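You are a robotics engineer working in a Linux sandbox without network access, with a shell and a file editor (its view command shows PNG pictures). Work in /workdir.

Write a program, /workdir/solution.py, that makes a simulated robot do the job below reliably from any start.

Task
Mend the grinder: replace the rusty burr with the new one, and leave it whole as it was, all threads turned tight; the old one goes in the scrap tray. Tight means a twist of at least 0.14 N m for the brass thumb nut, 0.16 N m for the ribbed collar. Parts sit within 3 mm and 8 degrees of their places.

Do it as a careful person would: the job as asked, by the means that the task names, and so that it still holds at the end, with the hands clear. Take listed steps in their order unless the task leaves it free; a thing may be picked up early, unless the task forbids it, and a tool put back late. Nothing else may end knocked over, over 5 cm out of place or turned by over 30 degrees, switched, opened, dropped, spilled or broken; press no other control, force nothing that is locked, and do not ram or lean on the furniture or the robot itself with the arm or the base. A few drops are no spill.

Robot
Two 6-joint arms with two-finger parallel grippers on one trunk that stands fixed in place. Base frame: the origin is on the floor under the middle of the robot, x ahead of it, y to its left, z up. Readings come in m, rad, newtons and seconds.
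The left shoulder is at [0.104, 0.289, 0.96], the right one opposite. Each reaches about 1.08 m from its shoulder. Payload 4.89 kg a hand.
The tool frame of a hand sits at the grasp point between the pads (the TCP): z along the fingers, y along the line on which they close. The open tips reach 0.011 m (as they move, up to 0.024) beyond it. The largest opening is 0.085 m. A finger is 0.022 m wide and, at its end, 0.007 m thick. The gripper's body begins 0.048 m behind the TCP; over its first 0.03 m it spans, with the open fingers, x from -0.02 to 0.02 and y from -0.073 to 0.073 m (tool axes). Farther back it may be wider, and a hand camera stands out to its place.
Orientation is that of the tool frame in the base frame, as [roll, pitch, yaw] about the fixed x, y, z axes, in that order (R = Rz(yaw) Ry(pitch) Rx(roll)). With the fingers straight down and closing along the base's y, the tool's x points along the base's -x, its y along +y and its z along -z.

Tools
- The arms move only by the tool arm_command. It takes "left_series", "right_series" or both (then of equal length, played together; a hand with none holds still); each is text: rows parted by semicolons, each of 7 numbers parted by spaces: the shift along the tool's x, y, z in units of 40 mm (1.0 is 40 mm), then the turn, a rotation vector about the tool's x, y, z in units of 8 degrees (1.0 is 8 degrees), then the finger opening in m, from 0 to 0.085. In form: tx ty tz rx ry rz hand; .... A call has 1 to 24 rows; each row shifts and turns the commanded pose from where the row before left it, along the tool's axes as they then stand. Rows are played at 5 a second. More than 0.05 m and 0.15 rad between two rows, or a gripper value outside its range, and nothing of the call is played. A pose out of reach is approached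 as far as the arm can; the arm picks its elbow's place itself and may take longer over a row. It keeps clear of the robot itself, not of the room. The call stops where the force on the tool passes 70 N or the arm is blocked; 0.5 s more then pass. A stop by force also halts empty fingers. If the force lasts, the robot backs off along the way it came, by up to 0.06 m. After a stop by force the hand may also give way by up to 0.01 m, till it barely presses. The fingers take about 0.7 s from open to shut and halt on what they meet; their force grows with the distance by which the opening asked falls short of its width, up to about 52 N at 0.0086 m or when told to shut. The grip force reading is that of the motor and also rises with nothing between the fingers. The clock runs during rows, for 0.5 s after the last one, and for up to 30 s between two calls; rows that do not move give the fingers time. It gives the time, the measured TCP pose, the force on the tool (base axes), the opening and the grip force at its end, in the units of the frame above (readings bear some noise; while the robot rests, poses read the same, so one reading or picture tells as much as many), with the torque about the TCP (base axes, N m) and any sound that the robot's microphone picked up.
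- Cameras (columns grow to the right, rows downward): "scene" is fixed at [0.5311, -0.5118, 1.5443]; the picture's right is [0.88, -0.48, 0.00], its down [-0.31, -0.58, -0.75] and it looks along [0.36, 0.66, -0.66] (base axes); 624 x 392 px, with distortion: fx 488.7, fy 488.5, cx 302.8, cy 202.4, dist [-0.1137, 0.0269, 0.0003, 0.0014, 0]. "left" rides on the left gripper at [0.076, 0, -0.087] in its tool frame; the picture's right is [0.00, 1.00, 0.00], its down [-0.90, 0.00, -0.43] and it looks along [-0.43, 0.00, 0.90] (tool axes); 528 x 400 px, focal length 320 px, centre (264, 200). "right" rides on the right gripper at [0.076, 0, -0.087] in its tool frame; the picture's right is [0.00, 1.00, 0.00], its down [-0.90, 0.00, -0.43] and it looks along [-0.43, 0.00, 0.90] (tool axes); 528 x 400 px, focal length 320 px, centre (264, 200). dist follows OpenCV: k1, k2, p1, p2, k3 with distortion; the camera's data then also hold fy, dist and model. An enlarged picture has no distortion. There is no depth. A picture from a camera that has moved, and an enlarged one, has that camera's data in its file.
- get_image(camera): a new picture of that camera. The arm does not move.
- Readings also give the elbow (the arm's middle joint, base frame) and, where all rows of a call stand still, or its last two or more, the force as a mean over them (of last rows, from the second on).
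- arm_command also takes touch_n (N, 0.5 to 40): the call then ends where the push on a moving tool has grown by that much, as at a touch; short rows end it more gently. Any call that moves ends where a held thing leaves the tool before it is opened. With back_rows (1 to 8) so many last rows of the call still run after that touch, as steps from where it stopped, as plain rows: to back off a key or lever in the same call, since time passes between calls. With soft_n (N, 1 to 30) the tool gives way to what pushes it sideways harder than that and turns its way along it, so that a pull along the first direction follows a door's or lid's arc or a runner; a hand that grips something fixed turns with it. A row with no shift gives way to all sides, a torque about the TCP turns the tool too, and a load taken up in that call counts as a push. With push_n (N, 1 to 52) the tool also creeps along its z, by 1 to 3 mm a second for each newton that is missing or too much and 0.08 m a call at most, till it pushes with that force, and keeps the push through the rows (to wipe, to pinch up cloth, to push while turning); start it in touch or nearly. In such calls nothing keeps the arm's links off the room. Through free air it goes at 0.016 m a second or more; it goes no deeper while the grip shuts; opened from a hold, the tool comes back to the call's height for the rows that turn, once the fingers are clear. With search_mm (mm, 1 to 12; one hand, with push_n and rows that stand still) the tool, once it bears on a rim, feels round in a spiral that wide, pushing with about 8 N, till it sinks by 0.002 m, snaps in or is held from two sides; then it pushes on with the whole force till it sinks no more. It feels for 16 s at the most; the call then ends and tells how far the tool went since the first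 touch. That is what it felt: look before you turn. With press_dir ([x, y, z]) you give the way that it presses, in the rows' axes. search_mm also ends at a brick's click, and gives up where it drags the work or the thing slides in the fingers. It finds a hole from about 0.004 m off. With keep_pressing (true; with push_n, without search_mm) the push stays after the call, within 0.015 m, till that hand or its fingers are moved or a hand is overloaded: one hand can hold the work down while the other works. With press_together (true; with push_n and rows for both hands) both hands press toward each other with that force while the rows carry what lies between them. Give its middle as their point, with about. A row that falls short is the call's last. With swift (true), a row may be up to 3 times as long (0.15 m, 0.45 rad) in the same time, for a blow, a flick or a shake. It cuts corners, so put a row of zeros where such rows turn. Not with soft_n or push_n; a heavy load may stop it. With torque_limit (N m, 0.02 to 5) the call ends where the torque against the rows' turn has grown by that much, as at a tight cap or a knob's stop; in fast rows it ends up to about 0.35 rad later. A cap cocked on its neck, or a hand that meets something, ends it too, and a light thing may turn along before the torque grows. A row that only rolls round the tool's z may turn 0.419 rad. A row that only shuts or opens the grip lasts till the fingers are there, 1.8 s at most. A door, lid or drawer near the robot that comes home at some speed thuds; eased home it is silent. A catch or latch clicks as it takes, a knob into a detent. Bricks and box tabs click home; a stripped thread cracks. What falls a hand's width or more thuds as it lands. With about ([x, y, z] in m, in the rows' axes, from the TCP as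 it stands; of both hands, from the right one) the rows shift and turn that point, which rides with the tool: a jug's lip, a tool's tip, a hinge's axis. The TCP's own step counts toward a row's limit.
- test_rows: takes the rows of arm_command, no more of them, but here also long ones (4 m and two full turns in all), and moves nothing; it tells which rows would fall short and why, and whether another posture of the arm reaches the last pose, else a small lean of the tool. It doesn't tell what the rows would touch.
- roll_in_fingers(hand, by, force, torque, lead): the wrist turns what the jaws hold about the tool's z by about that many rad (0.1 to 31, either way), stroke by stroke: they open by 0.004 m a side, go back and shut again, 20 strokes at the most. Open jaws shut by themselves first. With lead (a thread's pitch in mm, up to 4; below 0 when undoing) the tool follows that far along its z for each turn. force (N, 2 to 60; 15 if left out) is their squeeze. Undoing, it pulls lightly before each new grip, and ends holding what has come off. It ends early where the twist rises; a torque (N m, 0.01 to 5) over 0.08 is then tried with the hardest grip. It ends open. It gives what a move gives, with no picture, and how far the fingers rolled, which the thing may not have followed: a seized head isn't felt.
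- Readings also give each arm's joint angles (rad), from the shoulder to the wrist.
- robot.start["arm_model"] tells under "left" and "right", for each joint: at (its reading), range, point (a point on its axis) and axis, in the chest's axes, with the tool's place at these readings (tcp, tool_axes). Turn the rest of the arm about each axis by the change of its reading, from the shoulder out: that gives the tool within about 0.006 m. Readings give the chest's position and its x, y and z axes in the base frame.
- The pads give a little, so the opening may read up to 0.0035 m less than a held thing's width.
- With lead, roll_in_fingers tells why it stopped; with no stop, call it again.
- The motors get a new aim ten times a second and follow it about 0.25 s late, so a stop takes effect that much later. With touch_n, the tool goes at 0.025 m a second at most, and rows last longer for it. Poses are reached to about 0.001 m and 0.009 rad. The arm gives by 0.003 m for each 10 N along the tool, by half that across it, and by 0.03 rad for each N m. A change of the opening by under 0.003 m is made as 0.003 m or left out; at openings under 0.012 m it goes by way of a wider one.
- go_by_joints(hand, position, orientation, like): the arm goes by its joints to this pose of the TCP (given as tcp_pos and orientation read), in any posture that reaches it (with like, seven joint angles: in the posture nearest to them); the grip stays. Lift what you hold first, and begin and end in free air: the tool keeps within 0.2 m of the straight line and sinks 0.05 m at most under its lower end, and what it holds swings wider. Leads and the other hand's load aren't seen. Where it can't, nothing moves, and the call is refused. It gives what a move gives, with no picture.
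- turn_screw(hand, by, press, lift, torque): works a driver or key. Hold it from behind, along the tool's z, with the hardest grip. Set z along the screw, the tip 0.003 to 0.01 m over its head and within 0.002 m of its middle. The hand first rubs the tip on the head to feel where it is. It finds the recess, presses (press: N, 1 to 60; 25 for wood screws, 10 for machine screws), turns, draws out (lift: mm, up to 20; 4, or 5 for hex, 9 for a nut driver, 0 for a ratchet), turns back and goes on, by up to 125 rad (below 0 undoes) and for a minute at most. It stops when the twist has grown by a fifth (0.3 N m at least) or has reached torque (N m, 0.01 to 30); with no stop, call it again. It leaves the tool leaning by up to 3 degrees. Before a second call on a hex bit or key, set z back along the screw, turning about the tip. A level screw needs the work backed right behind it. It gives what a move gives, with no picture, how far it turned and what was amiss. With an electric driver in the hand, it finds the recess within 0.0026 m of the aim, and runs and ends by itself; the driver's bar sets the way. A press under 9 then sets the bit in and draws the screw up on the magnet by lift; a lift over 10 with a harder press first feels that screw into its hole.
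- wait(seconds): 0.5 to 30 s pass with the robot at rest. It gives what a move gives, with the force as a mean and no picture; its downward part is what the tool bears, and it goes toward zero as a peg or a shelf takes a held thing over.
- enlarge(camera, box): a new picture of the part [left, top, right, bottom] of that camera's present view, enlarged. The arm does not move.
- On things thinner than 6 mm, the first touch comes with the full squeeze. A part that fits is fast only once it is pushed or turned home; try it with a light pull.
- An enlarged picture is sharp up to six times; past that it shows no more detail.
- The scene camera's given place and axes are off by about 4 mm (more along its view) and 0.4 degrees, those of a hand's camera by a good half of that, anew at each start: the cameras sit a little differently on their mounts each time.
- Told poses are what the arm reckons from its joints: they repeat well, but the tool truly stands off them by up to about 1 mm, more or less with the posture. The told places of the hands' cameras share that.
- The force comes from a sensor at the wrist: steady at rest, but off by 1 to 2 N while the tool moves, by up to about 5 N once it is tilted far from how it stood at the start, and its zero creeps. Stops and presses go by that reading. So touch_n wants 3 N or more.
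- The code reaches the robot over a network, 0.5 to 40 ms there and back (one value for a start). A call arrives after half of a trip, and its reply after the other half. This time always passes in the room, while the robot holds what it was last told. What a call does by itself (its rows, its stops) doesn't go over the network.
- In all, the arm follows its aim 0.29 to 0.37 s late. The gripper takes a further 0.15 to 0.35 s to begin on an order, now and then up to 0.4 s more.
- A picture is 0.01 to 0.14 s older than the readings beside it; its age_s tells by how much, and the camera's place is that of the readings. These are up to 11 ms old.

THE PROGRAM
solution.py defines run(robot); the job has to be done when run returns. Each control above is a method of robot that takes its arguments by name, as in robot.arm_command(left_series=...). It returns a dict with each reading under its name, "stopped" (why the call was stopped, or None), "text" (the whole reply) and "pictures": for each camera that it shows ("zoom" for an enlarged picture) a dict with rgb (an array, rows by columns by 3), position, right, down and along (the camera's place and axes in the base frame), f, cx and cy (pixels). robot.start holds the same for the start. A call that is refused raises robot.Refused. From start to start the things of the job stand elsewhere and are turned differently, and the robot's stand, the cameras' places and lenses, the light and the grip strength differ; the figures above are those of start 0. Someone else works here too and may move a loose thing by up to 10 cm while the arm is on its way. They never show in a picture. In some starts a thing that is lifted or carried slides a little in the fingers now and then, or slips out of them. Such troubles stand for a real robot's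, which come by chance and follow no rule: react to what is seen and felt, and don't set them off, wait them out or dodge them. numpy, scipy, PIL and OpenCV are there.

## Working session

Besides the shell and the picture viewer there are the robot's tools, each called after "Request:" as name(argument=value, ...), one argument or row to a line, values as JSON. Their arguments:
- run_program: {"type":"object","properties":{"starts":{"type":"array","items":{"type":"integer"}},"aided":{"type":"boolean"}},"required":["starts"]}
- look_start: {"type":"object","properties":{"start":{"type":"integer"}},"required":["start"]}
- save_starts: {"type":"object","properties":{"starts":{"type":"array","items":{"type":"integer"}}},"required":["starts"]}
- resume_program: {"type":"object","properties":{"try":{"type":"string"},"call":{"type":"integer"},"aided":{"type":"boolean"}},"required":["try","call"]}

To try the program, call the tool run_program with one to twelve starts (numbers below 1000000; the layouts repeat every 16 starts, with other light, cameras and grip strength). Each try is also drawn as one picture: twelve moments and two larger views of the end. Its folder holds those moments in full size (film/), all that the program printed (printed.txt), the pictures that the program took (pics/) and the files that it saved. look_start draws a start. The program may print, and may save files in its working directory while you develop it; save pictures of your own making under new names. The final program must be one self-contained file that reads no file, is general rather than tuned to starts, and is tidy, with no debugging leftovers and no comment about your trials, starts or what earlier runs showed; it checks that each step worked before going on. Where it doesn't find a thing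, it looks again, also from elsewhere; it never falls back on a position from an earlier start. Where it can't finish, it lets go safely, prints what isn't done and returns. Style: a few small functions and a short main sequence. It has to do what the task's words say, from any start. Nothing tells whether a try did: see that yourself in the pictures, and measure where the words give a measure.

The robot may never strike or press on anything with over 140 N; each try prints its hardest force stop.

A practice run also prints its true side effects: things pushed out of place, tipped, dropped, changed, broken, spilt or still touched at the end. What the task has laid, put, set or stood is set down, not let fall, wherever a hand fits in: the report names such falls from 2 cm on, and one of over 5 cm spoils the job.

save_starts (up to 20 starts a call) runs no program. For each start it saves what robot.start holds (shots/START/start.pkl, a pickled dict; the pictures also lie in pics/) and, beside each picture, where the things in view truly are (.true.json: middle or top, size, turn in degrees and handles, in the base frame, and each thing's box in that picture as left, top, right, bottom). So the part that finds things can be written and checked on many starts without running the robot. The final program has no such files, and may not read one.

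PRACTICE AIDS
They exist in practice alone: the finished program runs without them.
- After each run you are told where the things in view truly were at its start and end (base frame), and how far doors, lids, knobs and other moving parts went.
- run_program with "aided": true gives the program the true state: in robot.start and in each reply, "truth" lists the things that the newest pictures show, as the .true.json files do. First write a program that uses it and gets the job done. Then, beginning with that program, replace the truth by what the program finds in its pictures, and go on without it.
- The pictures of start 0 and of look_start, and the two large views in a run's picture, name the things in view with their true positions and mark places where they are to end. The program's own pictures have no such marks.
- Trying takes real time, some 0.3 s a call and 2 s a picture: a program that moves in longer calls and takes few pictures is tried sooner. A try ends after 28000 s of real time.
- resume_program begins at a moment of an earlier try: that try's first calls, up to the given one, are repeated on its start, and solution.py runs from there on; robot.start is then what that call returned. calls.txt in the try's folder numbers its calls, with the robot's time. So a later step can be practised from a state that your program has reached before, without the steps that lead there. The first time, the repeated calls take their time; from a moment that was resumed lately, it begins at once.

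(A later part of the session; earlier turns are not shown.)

```bash
cd /workdir && sed -n 860,1290p solution.py
```

```text
            part.seat, part.measured = pose[2, 3] - TABLE, True
        if self.is_seated(part):
            self.grinder = upright((*pose[:2, 3], TABLE), heading(self.grinder))
            self.stack = [other for other in self.stack if other is not part] + [part]
            for other in self.stack[:-1]:
                other.pose = self.seat_of(other)
        elif part in self.stack and not self.is_over_seat(part):
            self.stack.remove(part)

    def neighbours(self, part, within):
        """The loose parts near this one, the nearest first."""
        gaps = {other: norm((other.pose - part.pose)[:2, 3]) - other.radius
                for other in self.parts if other is not part and other not in self.stack}
        return [other for other in sorted(gaps, key=gaps.get) if gaps[other] < within]

    def is_seated(self, part):
        level = abs(part.pose[2, 3] - TABLE - part.seat) < 0.002 and slant(part.pose) < 0.07
        return level and (part in self.stack or self.is_on_axis(part.pose))

    def is_over_seat(self, part):
        x, y, z = (part.pose - self.seat_of(part))[:3, 3]
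        return np.hypot(x, y) < 0.004 and -0.002 < z < 0.012 and slant(part.pose) < 0.07

    def locate_tray(self):
        hand = self.hand
        for number in range(-1, len(OVERLOOKS)):
            if number < 0 and self.tray is not None:
                self.go(vantage(self.tray, 0.34, hand.bearing(self.tray)))
            tray = find_tray(hand.look() if number < 0 else self.overlook(number), self.grinder[:3, 3])
            if tray is not None:
                self.tray = tray
                return
        raise Lost('the scrap tray is nowhere to be seen')

    # ---- planning

    def strain(self, part, pose, hold):
        """How awkward it is to hold the part at pose in this way; infinite where it cannot be done."""
        hand, tool, on_axis = self.hand, pose @ hold, self.is_on_axis(pose) and slant(pose) < TOPPLED
        forearm, _, spin = hand.posture(tool)
        forearm += hand.shoulder
        if abs(spin) > 2.9 or not hand.reaches(raised(tool, self.rise(part, pose) if on_axis else 0.025)):
            return np.inf
        if apply(tool, hull(part.span))[:, 2].min() < part.ground(pose)[2] + 0.0019 or forearm[2] < TABLE + 0.09:
            return np.inf
        gap = 1.0 if on_axis else min(self.clearance(apply(tool, hull(part.opening())), part),
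                                      self.clearance(forearm[None], part) - 0.07)
        return np.inf if gap < 0.001 else 0.1 * abs(spin) + 2 * (abs(spin) > 1.9) + 30 * max(0.0, 0.012 - gap)

    def plan(self, part, holds, goals):
        """Cost and hold: the easiest way to take the part that also serves to put it at one of the goals."""
        least, best = np.inf, None
        for hold, cost in holds:
            cost += self.strain(part, part.pose, hold)
            offsets = [part.pose @ hold - tool for tool in self.blocked]
            cost += (0, 0.3, np.inf)[min(2, sum(norm(off) < 0.6 and norm(off[:, 3]) < 0.03 for off in offsets))]
            if cost < least:
                cost += min(self.strain(part, goal, hold) for goal in goals)
                least, best = (cost, hold) if cost < least else (least, best)
        return least, best

    def plan_rescue(self, part):
        """A hold on a part that has toppled or stands in a tight spot, if there is one."""
        tilt, place, (x, y, _) = slant(part.pose), part.ground(part.pose), part.pose[:3, 2]
        yaws = np.arange(12) * np.pi / 6 if tilt > np.pi - ASKEW else [np.arctan2(y, x)]

        def option(kind, yaw):
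            part.pose = part.resting(place, yaw, tilt)
            holds = kind(part)
            goals = [part.resting((*place[:2], TABLE + 0.25), yaw + turn, part.tilt) for turn in TURNS]
            return *self.plan(part, holds, goals), part.pose

        hold = self.plan(part, holds_from_above(part, LEANS), [part.pose])[1] if tilt < TOPPLED else None
        for kind in (partial(holds_across, turn=RIGHTING), partial(holds_across, turn=0),
                     partial(holds_as_it_lies, by_ends=True), partial(holds_as_it_lies, by_ends=False)):
            if hold is None and tilt > TOPPLED:
                _, hold, part.pose = min((option(kind, yaw) for yaw in yaws), key=lambda option: option[0])
        return hold

    def free_spot(self, part, hold):
        """A place on the bench for a part held in this way: roomy, clear of the hand and near the grinder."""
        def is_bare(point):
            return room[norm(places - point, axis=1).argmin()] > 0

        places, room = self.room
        for other in self.parts:
            if other is not part and other.pose is not None:
                room = np.minimum(room, norm((places - other.pose[:3, 3])[:, :2], axis=1) - other.radius - 0.01)
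        reach = norm((places - self.hands[0].shoulder)[:, :2], axis=1)
        costs = 0.15 * norm(places - self.grinder[:3, 3], axis=1) - np.minimum(room - part.radius, 0.045)
        costs += reach > NEAR
        if part.tilt > TOPPLED:     # it is to be taken up again with a leaning hand
            costs += 0.5 * (reach - 0.79).clip(0) - 0.5 * room.clip(0, 0.12)
        tips, best, least = np.outer((-1, 1), (0, part.span / 2 + 0.015, 0)), None, np.inf
        for index, turn in itertools.product(np.argsort(costs), TURNS):
            if costs[index] < least and room[index] > part.radius + 0.008:
                spot = part.resting(places[index], heading(part.pose) + turn, part.tilt)
                lengthwise = np.sin(part.tilt) * abs(np.cos(heading(spot) - self.hands[0].bearing(spot)))
                cost = costs[index] + 0.02 * self.strain(part, spot, hold) + 0.03 * lengthwise
                if cost < least and all(is_bare(tip) for tip in apply(spot @ hold, tips)):
                    cost += max(0.0, 0.035 - self.clearance(apply(spot @ hold, hull(part.opening())), part))
                    best, least = (spot, cost) if cost < least else (best, least)
        if best is None:
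            raise Mishap(f'there is no room for the {part.name}')
        return best

    def seats(self, part):
        return [self.seat_of(part) @ upright((0, 0, 0), 2 * np.pi * k / part.ways) for k in range(part.ways)]

    # ---- handling

    def reach_for(self, part, hold):
        hand, tool = self.hand, part.pose @ hold
        hand.opening, way_in = part.opening(), np.array([0, 0, -1])
        if part.aside:      # one finger has to go in along its wall
            way_in = tool[:3, 2] if slant(part.pose) > TOPPLED else -part.pose[:3, 2]
        self.go(hand.eased(frame(-0.045 * way_in) @ tool))
        if hand.feel(tool):
            self.blocked.append(tool)
            raise Mishap(f'the fingers met something on their way to the {part.name}')

    def take(self, part, hold):
        """Grips the part, unscrews it if need be and lifts it clear."""
        hand, fitted = self.hand, self.is_on_axis(part.pose)
        self.reach_for(part, hold)
        if part.pitch and self.is_over_seat(part):
            self.unscrew(part)
        else:
            hold = hold @ frame((1, 0, 1) * (inv(part.pose @ hold) @ hand.pose)[:3, 3])
        hand.set_fingers(0)
        if not -0.003 < hand.read('opening') - part.span < 0.003 + part.lugs * (slant(part.pose) > TOPPLED):
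            raise Mishap(f'the fingers did not close on the {part.name}')
        hand.part, hand.hold, part.tight = part, hold, False
        self.stack = [other for other in self.stack if other is not part]
        if fitted:
            self.lift()

    def lift(self):
        """Draws the held part straight up, till it is clear of the grinder."""
        hand, part = self.hand, self.hand.part
        if hand.feel(hand.eased(raised(hand.aim, self.rise(part, hand.pose @ inv(hand.hold)))), 12):
            self.let_go()
            raise Mishap(f'the {part.name} is caught')

    def check_hold(self):
        """Sees how far the part has slid down in the fingers."""
        hand, part = self.hand, self.hand.part
        hand.move(hand.aim, rest=1)
        pose = hand.pose @ inv(hand.hold)
        view = hand.look(pose, 1.2 * part.radius + 0.008)
        seen = view.sweep(part.outline, raised(pose, -0.004), (0.0006, 0.0006, 0.007, 0, 0, 0))
        seen, share = view.fit(part.outline, seen, (0.0005, 0.0005, 0.003, 0, 0, 0))
        if share > 0.3:
            hand.hold = raised(hand.hold, (pose - seen)[2, 3])

    def lower(self, goal, beyond):
        """Lowers the held part toward goal till it bears."""
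        hand = self.hand
        foot = np.array([0, 0, -hand.part.height])
        x, y, _ = apply(hand.aim @ inv(hand.hold), foot) - apply(hand.pose @ inv(hand.hold), foot)
        if not hand.feel(frame((x, y, -beyond)) @ goal @ hand.hold, 4):
            raise Mishap(f'there is nothing under the {hand.part.name}')

    def gap(self, goal):
        """How far the held part is above goal."""
        return (self.hand.pose @ inv(self.hand.hold) - goal)[2, 3]

    def let_go(self):
        hand, part = self.hand, self.hand.part
        opening = (part.span if part else hand.read('opening')) + 0.022
        if part:
            hand.part, part.pose, part.fallen = None, hand.pose @ inv(hand.hold), part.tilt > 0
        hand.set_fingers(min(WIDE_OPEN, opening))
        hand.move(hand.above(hand.aim, 0.035))

    def set_down(self, spot):
        hand = self.hand
        self.go(raised(spot, 0.025) @ hand.hold)
        if slant(hand.part.pose) < TOPPLED:
            self.check_hold()
        hand.move(raised(spot, 0.015) @ hand.hold, rest=1)
        self.lower(spot, 0.015)
        if self.gap(spot) > 0.008:
            raise Mishap(f'something is in the way of the {hand.part.name}')
        self.let_go()

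    def set_aside(self, part, hold):
        spot = self.free_spot(part, hold)
        self.take(part, hold)
        self.set_down(spot)

    def insert(self, seat):
        """Lowers the held part onto its seat or the start of its thread, feeling round for the way in."""
        hand, part = self.hand, self.hand.part
        rise, start = self.rise(part, seat), raised(seat, part.travel)
        self.go(raised(seat, rise) @ hand.hold)
        self.check_hold()
        for turn in (0, 0.07, -0.07):
            hand.move(raised(seat, rise) @ upright((0, 0, 0), turn) @ hand.hold, rest=1)
            self.lower(start @ upright((0, 0, 0), turn), 0.006)
            for _ in range(3):
                if self.gap(start) > 0.002:
                    hand.press(8, search_mm=3)
            hand.press(3)
            if norm((hand.pose @ inv(hand.hold) - seat)[:2, 3]) > 0.0045:
                break
            if self.gap(start) < 0.002:
                return
            self.lift()
        raise Mishap(f'the {part.name} does not go in')

    def unscrew(self, part):
        if not self.is_seated(part):        # a thread that has only just caught binds till it is turned in
            self.hand.roll(by=0.6, force=30, lead=1000 * part.pitch, torque=part.twist)
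        for _ in range(8):
            stop, _ = self.hand.roll(by=-31, force=60, lead=-1000 * part.pitch)
            if 'come off' in stop:
                return
            if stop or self.hand.pose[2, 3] - part.pose[2, 3] > 0.015 + fingertip(part.width) - part.depth:
                break
        raise Mishap(f'the {part.name} does not come off its thread')

    def screw_on(self, part):
        """Turns the part home, and then feels whether it bears the twist that it should."""
        hand, turned = self.hand, 0
        hand.part = None
        part.pose = self.seat_of(part)
        while turned < 2 * np.pi * part.travel / part.pitch + 8:
            stop, rolled = hand.roll(by=31, force=30, lead=1000 * part.pitch, torque=part.twist + 0.08)
            turned += rolled + 1
            if stop:
                break
        hand.opening = part.width + 0.011
        part.tight = 'nothing' not in stop and self.bears(part.twist + 0.08)
        self.let_go()

    def bears(self, twist):
        """Turns on with the hardest grip, in small steps; tells whether the twist grew that far."""
        hand = self.hand
        if hand.posture(hand.aim)[2] > 1.5:
            hand.move(hand.aim @ frame(turn=(0, 0, -1.5)))
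        hand.note(self.robot.wait(seconds=3))
        free, times = hand.read('wrist_torque')[2], 0
        hand.set_fingers(0)
        for _ in range(15):
            hand.move(hand.aim @ frame(turn=(0, 0, 0.03)))
            times += int((hand.read('wrist_torque')[2] - free) / twist)
            if times >= 2:
                return True
        return False

    def recover(self):
        """After a mishap: puts down what the hand still holds and draws back."""
        hand = self.hand
        for _ in range(3):
            try:
                if not hand.part:
                    return self.let_go()
                if self.is_on_axis(hand.pose @ inv(hand.hold)):
                    self.lift()
                self.survey()
                return self.set_down(self.free_spot(hand.part, hand.hold))
            except Mishap as mishap:
                print(mishap)
        if hand.part:
            hand.feel(raised(hand.aim, TABLE - hand.aim[2, 3]))
        self.let_go()

    # ---- the steps

    def shift(self, part, exact=False):
        """Gives a part a better stand elsewhere; tells whether the fingers could get at it."""
        if not exact:
            self.locate(part)
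        self.survey()
        hold = self.plan_rescue(part)
        if hold is not None:
            self.set_aside(part, hold)
        return hold is not None

    def attempt(self, part, goals, act):
        """Acts on a part with a hold that suits one of the goals; where there is none, makes for one."""
        holds = holds_from_above(part, [0] if part.pitch else [tilt for tilt in LEANS if 0 <= tilt < 0.6])
        _, hold = self.plan(part, holds if slant(part.pose) < ASKEW and self.hand is self.hands[0] else [], goals)
        if hold is not None:
            act(hold)
        elif not self.shift(part, exact=True) and not any(self.shift(other) for other in self.neighbours(part, 0.1)):
            raise Mishap(f'the fingers cannot get at the {part.name}')

    def clear_up(self, part, mishap):
        """Lifts away what may hide a lost part, or checks the things round one that was not reached."""
        lost = isinstance(mishap, Lost)
        for other in self.neighbours(part, 0.25 if lost else 0.17):
            if lost and part.fallen and min(other.radius, other.height) > 1.4 * part.radius:
                self.shift(other)
            elif self.blocked and not lost:
                self.locate(other)

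    def repeat(self, part, is_done, goals, act):
        """Acts on a part till a look at it shows that the step is done."""
        self.blocked, searches, mishaps = [], 0, []
        for left in range(TRIES, -1, -1):
            try:
                if mishaps:
                    self.clear_up(part, mishaps.pop())
                self.locate(part)
                if is_done():
                    return
                if left:
                    self.attempt(part, goals(), act)
            except Mishap as mishap:
                print(mishap)
                self.recover()
                mishaps, searches = [mishap], searches + isinstance(mishap, Lost)
                if searches == SEARCHES:
                    break
        raise Mishap(f'giving up on the {part.name}')

    def glimpses(self):
        """Pictures from all cameras: those of the start, and then more as each hand ranges over its side."""
        yield from (self.robot.start['pictures'][camera] for camera in ('left', 'right', 'scene'))
        for hand, turn in itertools.product(self.hands, (-0.4, 0.4)):
            self.change_to(hand)
            self.go(frame(hand.shoulder + (0.45, 0.4 * turn, 0.25)) @ downward(turn, 0))
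            yield from (self.robot.get_image(camera=camera)['pictures'][camera] for camera in (hand.side, 'scene'))

    def begin(self):
        """Finds the grinder, chooses the hand, and finds the rest with that hand's camera."""
        missed = Lost('the grinder is nowhere to be seen')
        for self.grinder in (guess for guess in map(find_grinder, self.glimpses()) if guess is not None):
            try:
                self.hands.sort(key=lambda hand: hand.distance(self.grinder))
                self.look_round()
                if self.stretch(self.hands[1]) < self.stretch(self.hands[0]):
                    self.hands.reverse()
                    self.look_round()
                return
            except Lost as lost:
                missed = lost
        raise missed

    def look_round(self):
        lid = self.stack[-1]
        lid.measured = False
        self.take_over(self.hands[0])
        self.locate(lid)
        self.survey()
        if self.tray is None:
            self.locate_tray()
        self.locate(self.new_burr)

    def stretch(self, hand):
        """How near this hand comes to the end of its reach in the job."""
        grinder, burr, tray = (hand.distance(pose) for pose in (self.grinder, self.new_burr.pose, self.tray))
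        return max(grinder - 0.89, burr - 1.0, tray - 1.04, 0)

    def put_aside(self, part):
        def is_done():
            return part.pose[2, 3] < TABLE + part.height + 0.008 and slant(part.pose) < 0.07

        self.survey()
        self.repeat(part, is_done, lambda: [part.pose], lambda hold: self.set_aside(part, hold))

    def scrap(self, part):
        def spots():
            return [raised(self.tray, part.height) @ upright((0, 0, 0), k * np.pi / 4) for k in range(8)]

        def act(hold):
            self.take(part, hold)
            self.locate_tray()
            self.set_down(min(spots(), key=lambda spot: self.strain(part, spot, hold)))

        def is_done():
            return all(abs((inv(self.tray) @ part.pose)[:2, 3]) < TRAY_SIZE / 2 - 0.01) and not part.fallen

        self.locate_tray()
        self.repeat(part, is_done, spots, act)
        self.new_burr.seat, self.new_burr.measured = part.seat, True      # it is to sit where the old one sat

    def mount(self, part):
        def act(hold):
            if part.pitch and self.is_over_seat(part) and not part.tight:
                self.reach_for(part, hold)
            else:
                self.take(part, hold)
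                self.locate(self.stack[-1])
                if part.key is not None:
                    self.grinder = find_heading(self.hand.look(), self.grinder)
                self.insert(min(self.seats(part), key=lambda seat: self.strain(part, seat, hold)))
            if part.pitch:
                self.screw_on(part)
            else:
                self.let_go()

        def is_done():
            return self.is_seated(part) and (part.tight if part.pitch else not part.fallen)

        self.repeat(part, is_done, lambda: self.seats(part), act)
        if part.pitch:      # tightening may turn the whole grinder
            self.survey()

    def stand_clear(self):
        if self.hand:
            if self.hand.part:
                self.recover()
            self.go(frame(self.hand.shoulder * (1, 0.8, 1) + (0.4, 0, 0.15)) @ downward(0, 0))


def run(robot):
    job = Job(robot)
    old_burr, *others = job.stack[1:]
    steps = [('find the things', job.begin, ())]
    steps += [(f'take off the {part.name}', job.put_aside, (part,)) for part in others[::-1]]
    steps += [('scrap the rusty burr', job.scrap, (old_burr,))]
    steps += [(f'fit the {part.name}', job.mount, (part,)) for part in [job.new_burr, *others]]
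    steps += [('check the scrap tray', job.scrap, (old_burr,))]
    try:
        while steps:
            _, step, arguments = steps[0]
            step(*arguments)
            job.take_over(job.hands[0])
            steps.pop(0)
        print('The grinder is mended.')
    except (Mishap, robot.Refused) as mishap:
        print(f'Stopped: {mishap}. Not done: ' + ', '.join(name for name, _, _ in steps))
    try:
        job.stand_clear()
    except (Mishap, robot.Refused) as mishap:
        print(f'The hand is not drawn back: {mishap}')
```

Request:
run_program(
  starts=[264001,264004,264006,264009,264016,264019,264023,264026,264028,264029,264030,264031],
)

```text
start 264001: the program ran to its end; ended at 960 s after 294 calls; force stops 0; side effects: none; picture: runs/061_start264001/film.png
truly, at the start (base frame, m): coffee grinder middle [0.848, 0.271, 0.808], turned -83.0 degrees; new burr middle [0.803, 0.032, 0.755], turned 155.0 degrees; bean hopper middle [0.853, 0.271, 0.899], turned -83.0 degrees; hopper lid middle [0.853, 0.271, 0.941], turned -83.0 degrees; ribbed collar middle [0.853, 0.271, 0.857], turned -83.0 degrees; scrap top [0.913, 0.081, 0.744], turned -109.0 degrees
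truly, at the end (base frame, m): coffee grinder middle [0.848, 0.271, 0.808], turned -83.0 degrees; bean hopper middle [0.852, 0.272, 0.899], turned -83.0 degrees; hopper lid middle [0.852, 0.272, 0.941], turned -83.0 degrees; ribbed collar middle [0.853, 0.271, 0.858], turned -82.0 degrees; rusty burr middle [0.91, 0.081, 0.759], turned -110.0 degrees; scrap top [0.913, 0.081, 0.744], turned -109.0 degrees
truly, parts that move: spares box lid flap turns from 90 (shut) to 0 (open) degrees: 0 at the start, 0 to 0 on the way, 0 at the end; spares box lid turns from 90 (shut) to 0 (open) degrees: 0 at the start, 0 to 0 on the way, 0 at the end; spares box left lid wing turns from 90 (shut) to 0 (open) degrees: 0 at the start, 0 to 0 on the way, 0 at the end; spares box right lid wing turns from 90 (shut) to 0 (open) degrees: 0 at the start, 0 to 0 on the way, 0 at the end
The grinder is mended.

start 264004: the program ran to its end; ended at 955 s after 297 calls; force stops 0; side effects: none; picture: runs/061_start264004/film.png
truly, at the start (base frame, m): coffee grinder middle [0.876, 0.076, 0.808], turned -107.0 degrees; new burr middle [0.721, -0.055, 0.755], turned -44.0 degrees; bean hopper middle [0.881, 0.075, 0.899], turned -107.0 degrees; hopper lid middle [0.881, 0.075, 0.941], turned -107.0 degrees; ribbed collar middle [0.881, 0.075, 0.857], turned -107.0 degrees; scrap top [0.841, -0.179, 0.744], turned -156.0 degrees; yellow carton middle [0.715, -0.345, 0.749], turned -86.0 degrees
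truly, at the end (base frame, m): coffee grinder middle [0.876, 0.076, 0.808], turned -107.0 degrees; bean hopper middle [0.881, 0.075, 0.899], turned -106.0 degrees; hopper lid middle [0.881, 0.074, 0.941], turned -107.0 degrees; ribbed collar middle [0.881, 0.075, 0.858], turned -105.0 degrees; rusty burr middle [0.842, -0.178, 0.759], turned -111.0 degrees; scrap top [0.841, -0.179, 0.744], turned -156.0 degrees
truly, parts that move: spares box lid flap turns from 90 (shut) to 0 (open) degrees: 0 at the start, 0 to 0 on the way, 0 at the end; spares box left lid wing turns from 90 (shut) to 0 (open) degrees: 0 at the start, 0 to 0 on the way, 0 at the end; spares box lid turns from 90 (shut) to 0 (open) degrees: 0 at the start, 0 to 0 on the way, 0 at the end; spares box right lid wing turns from 90 (shut) to 0 (open) degrees: 0 at the start, 0 to 0 on the way, 0 at the end
The grinder is mended.

start 264006: the program ran to its end; ended at 947 s after 299 calls; force stops 0; side effects: none; picture: runs/061_start264006/film.png
truly, at the start (base frame, m): coffee grinder middle [0.725, 0.241, 0.808], turned -137.0 degrees; new burr middle [0.581, 0.048, 0.755], turned 144.0 degrees; bean hopper middle [0.728, 0.238, 0.899], turned -137.0 degrees; hopper lid middle [0.728, 0.238, 0.941], turned -137.0 degrees; ribbed collar middle [0.728, 0.238, 0.857], turned -137.0 degrees; scrap top [0.79, 0.0, 0.744], turned -90.0 degrees; yellow carton middle [0.615, -0.145, 0.749], turned -86.0 degrees
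truly, at the end (base frame, m): coffee grinder middle [0.725, 0.241, 0.808], turned -137.0 degrees; bean hopper middle [0.728, 0.237, 0.899], turned -137.0 degrees; hopper lid middle [0.728, 0.237, 0.941], turned -137.0 degrees; ribbed collar middle [0.728, 0.238, 0.858], turned -133.0 degrees; rusty burr middle [0.788, -0.001, 0.759], turned -135.0 degrees; scrap top [0.79, 0.0, 0.744], turned -90.0 degrees
truly, parts that move: spares box lid flap turns from 90 (shut) to 0 (open) degrees: 0 at the start, 0 to 0 on the way, 0 at the end; spares box left lid wing turns from 90 (shut) to 0 (open) degrees: 0 at the start, 0 to 0 on the way, 0 at the end; spares box lid turns from 90 (shut) to 0 (open) degrees: 0 at the start, 0 to 0 on the way, 0 at the end; spares box right lid wing turns from 90 (shut) to 0 (open) degrees: 0 at the start, 0 to 0 on the way, 0 at the end
The grinder is mended.

start 264009: the program ran to its end; ended at 1001 s after 295 calls; force stops 0; side effects: none; picture: runs/061_start264009/film.png
truly, at the start (base frame, m): coffee grinder middle [0.845, 0.178, 0.808], turned -63.0 degrees; new burr middle [0.821, -0.022, 0.755], turned -157.0 degrees; bean hopper middle [0.85, 0.18, 0.899], turned -63.0 degrees; hopper lid middle [0.85, 0.18, 0.941], turned -63.0 degrees; ribbed collar middle [0.85, 0.18, 0.857], turned -63.0 degrees; scrap top [0.969, -0.035, 0.744], turned 28.0 degrees
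truly, at the end (base frame, m): coffee grinder middle [0.846, 0.178, 0.808], turned -63.0 degrees; bean hopper middle [0.85, 0.18, 0.899], turned -63.0 degrees; hopper lid middle [0.85, 0.18, 0.941], turned -64.0 degrees; ribbed collar middle [0.85, 0.18, 0.858], turned -61.0 degrees; rusty burr middle [0.968, -0.035, 0.759], turned -62.0 degrees; scrap top [0.969, -0.035, 0.744], turned 28.0 degrees
truly, parts that move: spares box lid flap turns from 90 (shut) to 0 (open) degrees: 0 at the start, 0 to 0 on the way, 0 at the end; spares box left lid wing turns from 90 (shut) to 0 (open) degrees: 0 at the start, 0 to 0 on the way, 0 at the end; spares box lid turns from 90 (shut) to 0 (open) degrees: 0 at the start, 0 to 0 on the way, 0 at the end; spares box right lid wing turns from 90 (shut) to 0 (open) degrees: 0 at the start, 0 to 0 on the way, 0 at the end
The grinder is mended.

start 264016: the program ran to its end; ended at 1012 s after 298 calls; force stops 0; side effects: none; picture: runs/061_start264016/film.png
truly, at the start (base frame, m): coffee grinder middle [0.891, 0.194, 0.808], turned -70.0 degrees; new burr middle [0.739, -0.005, 0.755], turned -120.0 degrees; bean hopper middle [0.896, 0.196, 0.899], turned -70.0 degrees; hopper lid middle [0.896, 0.196, 0.941], turned -70.0 degrees; ribbed collar middle [0.896, 0.196, 0.857], turned -70.0 degrees; scrap top [0.878, -0.025, 0.744], turned -46.0 degrees
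truly, at the end (base frame, m): coffee grinder middle [0.892, 0.194, 0.808], turned -70.0 degrees; bean hopper middle [0.896, 0.197, 0.899], turned -70.0 degrees; hopper lid middle [0.895, 0.196, 0.941], turned -69.0 degrees; ribbed collar middle [0.896, 0.196, 0.858], turned 141.0 degrees; rusty burr middle [0.876, -0.025, 0.759], turned -45.0 degrees; scrap top [0.878, -0.025, 0.744], turned -46.0 degrees
truly, parts that move: spares box lid flap turns from 90 (shut) to 0 (open) degrees: 0 at the start, 0 to 0 on the way, 0 at the end; spares box left lid wing turns from 90 (shut) to 0 (open) degrees: 0 at the start, 0 to 0 on the way, 0 at the end; spares box lid turns from 90 (shut) to 0 (open) degrees: 0 at the start, 0 to 0 on the way, 0 at the end; spares box right lid wing turns from 90 (shut) to 0 (open) degrees: 0 at the start, 0 to 0 on the way, 0 at the end
The grinder is mended.

start 264019: the program ran to its end; ended at 993 s after 295 calls; force stops 0; side effects: none; picture: runs/061_start264019/film.png
truly, at the start (base frame, m): coffee grinder middle [0.646, 0.035, 0.808], turned -115.0 degrees; new burr middle [0.785, 0.119, 0.755], turned 25.0 degrees; bean hopper middle [0.651, 0.033, 0.899], turned -115.0 degrees; hopper lid middle [0.651, 0.033, 0.941], turned -115.0 degrees; ribbed collar middle [0.651, 0.033, 0.857], turned -115.0 degrees; scrap top [0.79, -0.15, 0.744], turned -90.0 degrees
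truly, at the end (base frame, m): coffee grinder middle [0.646, 0.035, 0.808], turned -115.0 degrees; bean hopper middle [0.651, 0.033, 0.899], turned -116.0 degrees; hopper lid middle [0.651, 0.033, 0.941], turned -116.0 degrees; ribbed collar middle [0.651, 0.033, 0.858], turned -114.0 degrees; rusty burr middle [0.789, -0.149, 0.759], turned -135.0 degrees; scrap top [0.79, -0.15, 0.744], turned -90.0 degrees
truly, parts that move: spares box lid flap turns from 90 (shut) to 0 (open) degrees: 0 at the start, 0 to 0 on the way, 0 at the end; spares box left lid wing turns from 90 (shut) to 0 (open) degrees: 0 at the start, 0 to 0 on the way, 0 at the end; spares box lid turns from 90 (shut) to 0 (open) degrees: 0 at the start, 0 to 0 on the way, 0 at the end; spares box right lid wing turns from 90 (shut) to 0 (open) degrees: 0 at the start, 0 to 0 on the way, 0 at the end
The grinder is mended.

start 264023: the program ran to its end; ended at 959 s after 294 calls; force stops 0; side effects: none; picture: runs/061_start264023/film.png
truly, at the start (base frame, m): coffee grinder middle [0.823, 0.256, 0.808], turned -112.0 degrees; new burr middle [0.63, -0.073, 0.755], turned 139.0 degrees; bean hopper middle [0.828, 0.254, 0.899], turned -112.0 degrees; hopper lid middle [0.828, 0.254, 0.941], turned -112.0 degrees; ribbed collar middle [0.828, 0.254, 0.857], turned -112.0 degrees; scrap top [0.722, -0.004, 0.744], turned -92.0 degrees
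truly, at the end (base frame, m): coffee grinder middle [0.823, 0.256, 0.808], turned -112.0 degrees; bean hopper middle [0.827, 0.254, 0.899], turned -114.0 degrees; hopper lid middle [0.827, 0.253, 0.941], turned -113.0 degrees; ribbed collar middle [0.828, 0.254, 0.858], turned -110.0 degrees; rusty burr middle [0.72, -0.004, 0.759], turned -137.0 degrees; scrap top [0.722, -0.004, 0.744], turned -92.0 degrees
truly, parts that move: spares box lid flap turns from 90 (shut) to 0 (open) degrees: 0 at the start, 0 to 0 on the way, 0 at the end; spares box left lid wing turns from 90 (shut) to 0 (open) degrees: 0 at the start, 0 to 0 on the way, 0 at the end; spares box lid turns from 90 (shut) to 0 (open) degrees: 0 at the start, 0 to 0 on the way, 0 at the end; spares box right lid wing turns from 90 (shut) to 0 (open) degrees: 0 at the start, 0 to 0 on the way, 0 at the end; spares box left back ear turns from 90 (shut) to 0 (open) degrees: 0 at the start, 0 to 0 on the way, 0 at the end
The grinder is mended.

start 264026: the program ran to its end; ended at 955 s after 295 calls; force stops 0; side effects: none; picture: runs/061_start264026/film.png
truly, at the start (base frame, m): coffee grinder middle [0.707, 0.072, 0.808], turned -38.0 degrees; new burr middle [0.887, -0.045, 0.755], turned -64.0 degrees; bean hopper middle [0.71, 0.076, 0.899], turned -38.0 degrees; hopper lid middle [0.71, 0.076, 0.941], turned -38.0 degrees; ribbed collar middle [0.71, 0.076, 0.857], turned -38.0 degrees; scrap top [0.84, -0.15, 0.744], turned -90.0 degrees
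truly, at the end (base frame, m): coffee grinder middle [0.707, 0.072, 0.808], turned -38.0 degrees; bean hopper middle [0.709, 0.076, 0.899], turned -38.0 degrees; hopper lid middle [0.709, 0.076, 0.941], turned -39.0 degrees; ribbed collar middle [0.71, 0.076, 0.858], turned -36.0 degrees; rusty burr middle [0.84, -0.15, 0.759], turned -39.0 degrees; scrap top [0.84, -0.15, 0.744], turned -90.0 degrees
truly, parts that move: spares box lid flap turns from 90 (shut) to 0 (open) degrees: 0 at the start, 0 to 0 on the way, 0 at the end; spares box left lid wing turns from 90 (shut) to 0 (open) degrees: 0 at the start, 0 to 0 on the way, 0 at the end; spares box lid turns from 90 (shut) to 0 (open) degrees: 0 at the start, 0 to 0 on the way, 0 at the end; spares box right lid wing turns from 90 (shut) to 0 (open) degrees: 0 at the start, 0 to 0 on the way, 0 at the end
The grinder is mended.

start 264028: the program ran to its end; ended at 1041 s after 323 calls; force stops 0; side effects: none; picture: runs/061_start264028/film.png
truly, at the start (base frame, m): coffee grinder middle [0.804, 0.194, 0.808], turned -100.0 degrees; new burr middle [0.715, -0.043, 0.755], turned -92.0 degrees; bean hopper middle [0.809, 0.193, 0.899], turned -100.0 degrees; hopper lid middle [0.809, 0.193, 0.941], turned -100.0 degrees; ribbed collar middle [0.809, 0.193, 0.857], turned -100.0 degrees; scrap top [0.854, -0.055, 0.744], turned 177.0 degrees
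truly, at the end (base frame, m): coffee grinder middle [0.804, 0.194, 0.808], turned -101.0 degrees; bean hopper middle [0.809, 0.192, 0.899], turned -108.0 degrees; hopper lid middle [0.808, 0.192, 0.941], turned -99.0 degrees; ribbed collar middle [0.809, 0.193, 0.858], turned -98.0 degrees; rusty burr middle [0.853, -0.053, 0.759], turned -93.0 degrees; scrap top [0.854, -0.055, 0.744], turned 177.0 degrees
truly, parts that move: spares box lid flap turns from 90 (shut) to 0 (open) degrees: 0 at the start, 0 to 0 on the way, 0 at the end; spares box left lid wing turns from 90 (shut) to 0 (open) degrees: 0 at the start, 0 to 0 on the way, 0 at the end; spares box lid turns from 90 (shut) to 0 (open) degrees: 0 at the start, 0 to 0 on the way, 0 at the end; spares box right lid wing turns from 90 (shut) to 0 (open) degrees: 0 at the start, 0 to 0 on the way, 0 at the end
the ring burr slipped out of the fingers
the fingers did not close on the lid
The grinder is mended.

start 264029: the program ran to its end; ended at 1010 s after 320 calls; force stops 0; side effects: none; picture: runs/061_start264029/film.png
truly, at the start (base frame, m): coffee grinder middle [0.851, 0.075, 0.808], turned -87.0 degrees; new burr middle [0.686, -0.175, 0.755], turned 118.0 degrees; bean hopper middle [0.856, 0.076, 0.899], turned -87.0 degrees; hopper lid middle [0.856, 0.076, 0.941], turned -87.0 degrees; ribbed collar middle [0.856, 0.076, 0.857], turned -87.0 degrees; scrap top [0.657, 0.075, 0.744], turned 162.0 degrees; yellow carton middle [0.615, -0.245, 0.749], turned -86.0 degrees; green tape roll middle [0.697, -0.245, 0.749], turned -90.0 degrees; orange carton middle [0.775, -0.245, 0.749], turned -96.0 degrees; spares box lid flap middle [0.73, -0.365, 0.741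], turned to 0.0 degrees (shut 90.0, open 0.0); spares box left lid wing middle [0.629, -0.457, 0.741], turned to 0.0 degrees (shut 90.0, open 0.0); white connector strip middle [0.845, -0.245, 0.748], turned -82.0 degrees
truly, at the end (base frame, m): coffee grinder middle [0.851, 0.075, 0.808], turned -87.0 degrees; bean hopper middle [0.856, 0.076, 0.899], turned -89.0 degrees; hopper lid middle [0.855, 0.076, 0.941], turned -64.0 degrees; ribbed collar middle [0.856, 0.075, 0.858], turned -85.0 degrees; rusty burr middle [0.655, 0.075, 0.759], turned -109.0 degrees; scrap top [0.657, 0.075, 0.744], turned 162.0 degrees
truly, parts that move: spares box lid flap turns from 90 (shut) to 0 (open) degrees: 0 at the start, 0 to 0 on the way, 0 at the end; spares box left lid wing turns from 90 (shut) to 0 (open) degrees: 0 at the start, 0 to 0 on the way, 0 at the end; spares box lid turns from 90 (shut) to 0 (open) degrees: 0 at the start, 0 to 0 on the way, 0 at the end; spares box right lid wing turns from 90 (shut) to 0 (open) degrees: 0 at the start, 0 to 0 on the way, 0 at the end; spares box back wall turns from 90 (shut) to 0 (open) degrees: -0 at the start, -0 to -0 on the way, -0 at the end
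there is nothing under the lid
The grinder is mended.

start 264030: the program ran to its end; ended at 993 s after 295 calls; force stops 0; side effects: none; picture: runs/061_start264030/film.png
truly, at the start (base frame, m): coffee grinder middle [0.891, 0.253, 0.808], turned -34.0 degrees; new burr middle [0.769, 0.205, 0.755], turned -162.0 degrees; bean hopper middle [0.893, 0.258, 0.899], turned -34.0 degrees; hopper lid middle [0.893, 0.258, 0.941], turned -34.0 degrees; ribbed collar middle [0.893, 0.258, 0.857], turned -34.0 degrees; scrap top [0.89, 0.0, 0.744], turned -90.0 degrees
truly, at the end (base frame, m): coffee grinder middle [0.891, 0.253, 0.808], turned -33.0 degrees; bean hopper middle [0.894, 0.258, 0.899], turned -35.0 degrees; hopper lid middle [0.894, 0.259, 0.941], turned -34.0 degrees; ribbed collar middle [0.894, 0.258, 0.858], turned -31.0 degrees; rusty burr middle [0.887, 0.0, 0.759], turned -45.0 degrees; scrap top [0.89, 0.0, 0.744], turned -90.0 degrees
truly, parts that move: spares box lid flap turns from 90 (shut) to 0 (open) degrees: 0 at the start, 0 to 0 on the way, 0 at the end; spares box right lid wing turns from 90 (shut) to 0 (open) degrees: 0 at the start, 0 to 0 on the way, 0 at the end; spares box lid turns from 90 (shut) to 0 (open) degrees: 0 at the start, 0 to 0 on the way, 0 at the end
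The grinder is mended.

start 264031: the program ran to its end; ended at 947 s after 294 calls; force stops 0; side effects: none; picture: runs/061_start264031/film.png
truly, at the start (base frame, m): coffee grinder middle [0.852, 0.154, 0.808], turned -158.0 degrees; new burr middle [0.736, 0.096, 0.755], turned -40.0 degrees; bean hopper middle [0.854, 0.15, 0.899], turned -158.0 degrees; hopper lid middle [0.854, 0.15, 0.941], turned -158.0 degrees; ribbed collar middle [0.854, 0.15, 0.857], turned -158.0 degrees; scrap top [0.818, -0.05, 0.744], turned 75.0 degrees
truly, at the end (base frame, m): coffee grinder middle [0.852, 0.154, 0.808], turned -158.0 degrees; bean hopper middle [0.853, 0.15, 0.899], turned -159.0 degrees; hopper lid middle [0.853, 0.149, 0.941], turned -157.0 degrees; ribbed collar middle [0.854, 0.15, 0.858], turned -155.0 degrees; rusty burr middle [0.816, -0.05, 0.759], turned -149.0 degrees; scrap top [0.818, -0.05, 0.744], turned 75.0 degrees
truly, parts that move: spares box lid flap turns from 90 (shut) to 0 (open) degrees: 0 at the start, 0 to 0 on the way, 0 at the end; spares box left lid wing turns from 90 (shut) to 0 (open) degrees: 0 at the start, 0 to 0 on the way, 0 at the end; spares box lid turns from 90 (shut) to 0 (open) degrees: 0 at the start, 0 to 0 on the way, 0 at the end
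The grinder is mended.
```

```bash
cd /workdir && ls runs/061_start264016 && grep -n -i "roll" runs/061_start264016/calls.txt | cut -c1-260; echo; grep -n -i "roll" runs/061_start264001/calls.txt | cut -c1-260; grep -h "ribbed collar" log.txt | head -0; ls dev | head -100
```

```text
calls.txt
film
film.png
pics
printed.txt
solution.py
70:70 160.1 s roll_in_fingers
71:71 211.3 s roll_in_fingers
114:114 351.0 s roll_in_fingers
115:115 418.6 s roll_in_fingers
116:116 484.9 s roll_in_fingers
188:188 649.5 s roll_in_fingers
189:189 713.5 s roll_in_fingers
190:190 749.8 s roll_in_fingers
240:240 889.5 s roll_in_fingers
241:241 930.6 s roll_in_fingers

70:70 165.0 s roll_in_fingers
71:71 198.6 s roll_in_fingers
114:114 332.7 s roll_in_fingers
115:115 399.1 s roll_in_fingers
116:116 463.5 s roll_in_fingers
188:188 625.2 s roll_in_fingers
189:189 687.9 s roll_in_fingers
190:190 722.2 s roll_in_fingers
237:237 857.3 s roll_in_fingers
238:238 880.9 s roll_in_fingers
adopt.py
ba.pkl
ba.py
browncheck.py
castcheck.py
colour.pkl
colourcheck.py
dims.py
dims2.py
dims3.py
e1.py
e50.py
e51.py
e52.py
e53.py
e54.py
e55.py
e56.py
ed.py
ends.py
exp_jam.py
exp_lay.py
exp_right.py
exp_search.py
exp_view.py
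fake.py
fing.py
hook.py
inject.py
inject2.py
last.sh
lib.py
m.py
main.py
main_015.py
main_019.py
main_026.py
main_038.py
main_040.py
main_041.py
main_045.py
main_046.py
main_047.py
main_048.py
main_049.py
main_052.py
main_053.py
main_058.py
main_059.py
main_midedit.py
mont.py
o.png
o2.png
only_begin.py
ov.py
ovt.py
p46.py
p47.py
p48.py
scene0.png
scene1.png
scene2.png
scene3.png
sheet.py
show.py
slides.py
startcheck.py
starts.py
t1.py
t10.py
t11.py
t12.py
t13.py
t14.py
t15.py
t16.py
t17.py
t18.py
t19.py
t2.py
t20.py
t21.py
t22.py
t23.py
t24.py
t25.py
t26.py
t27.py
t28.py
t29.py
t3.py
t30.py
t31.py
t32.py
t33.py
t34.py
t35.py
t4.py
t5.py
t6.py
```

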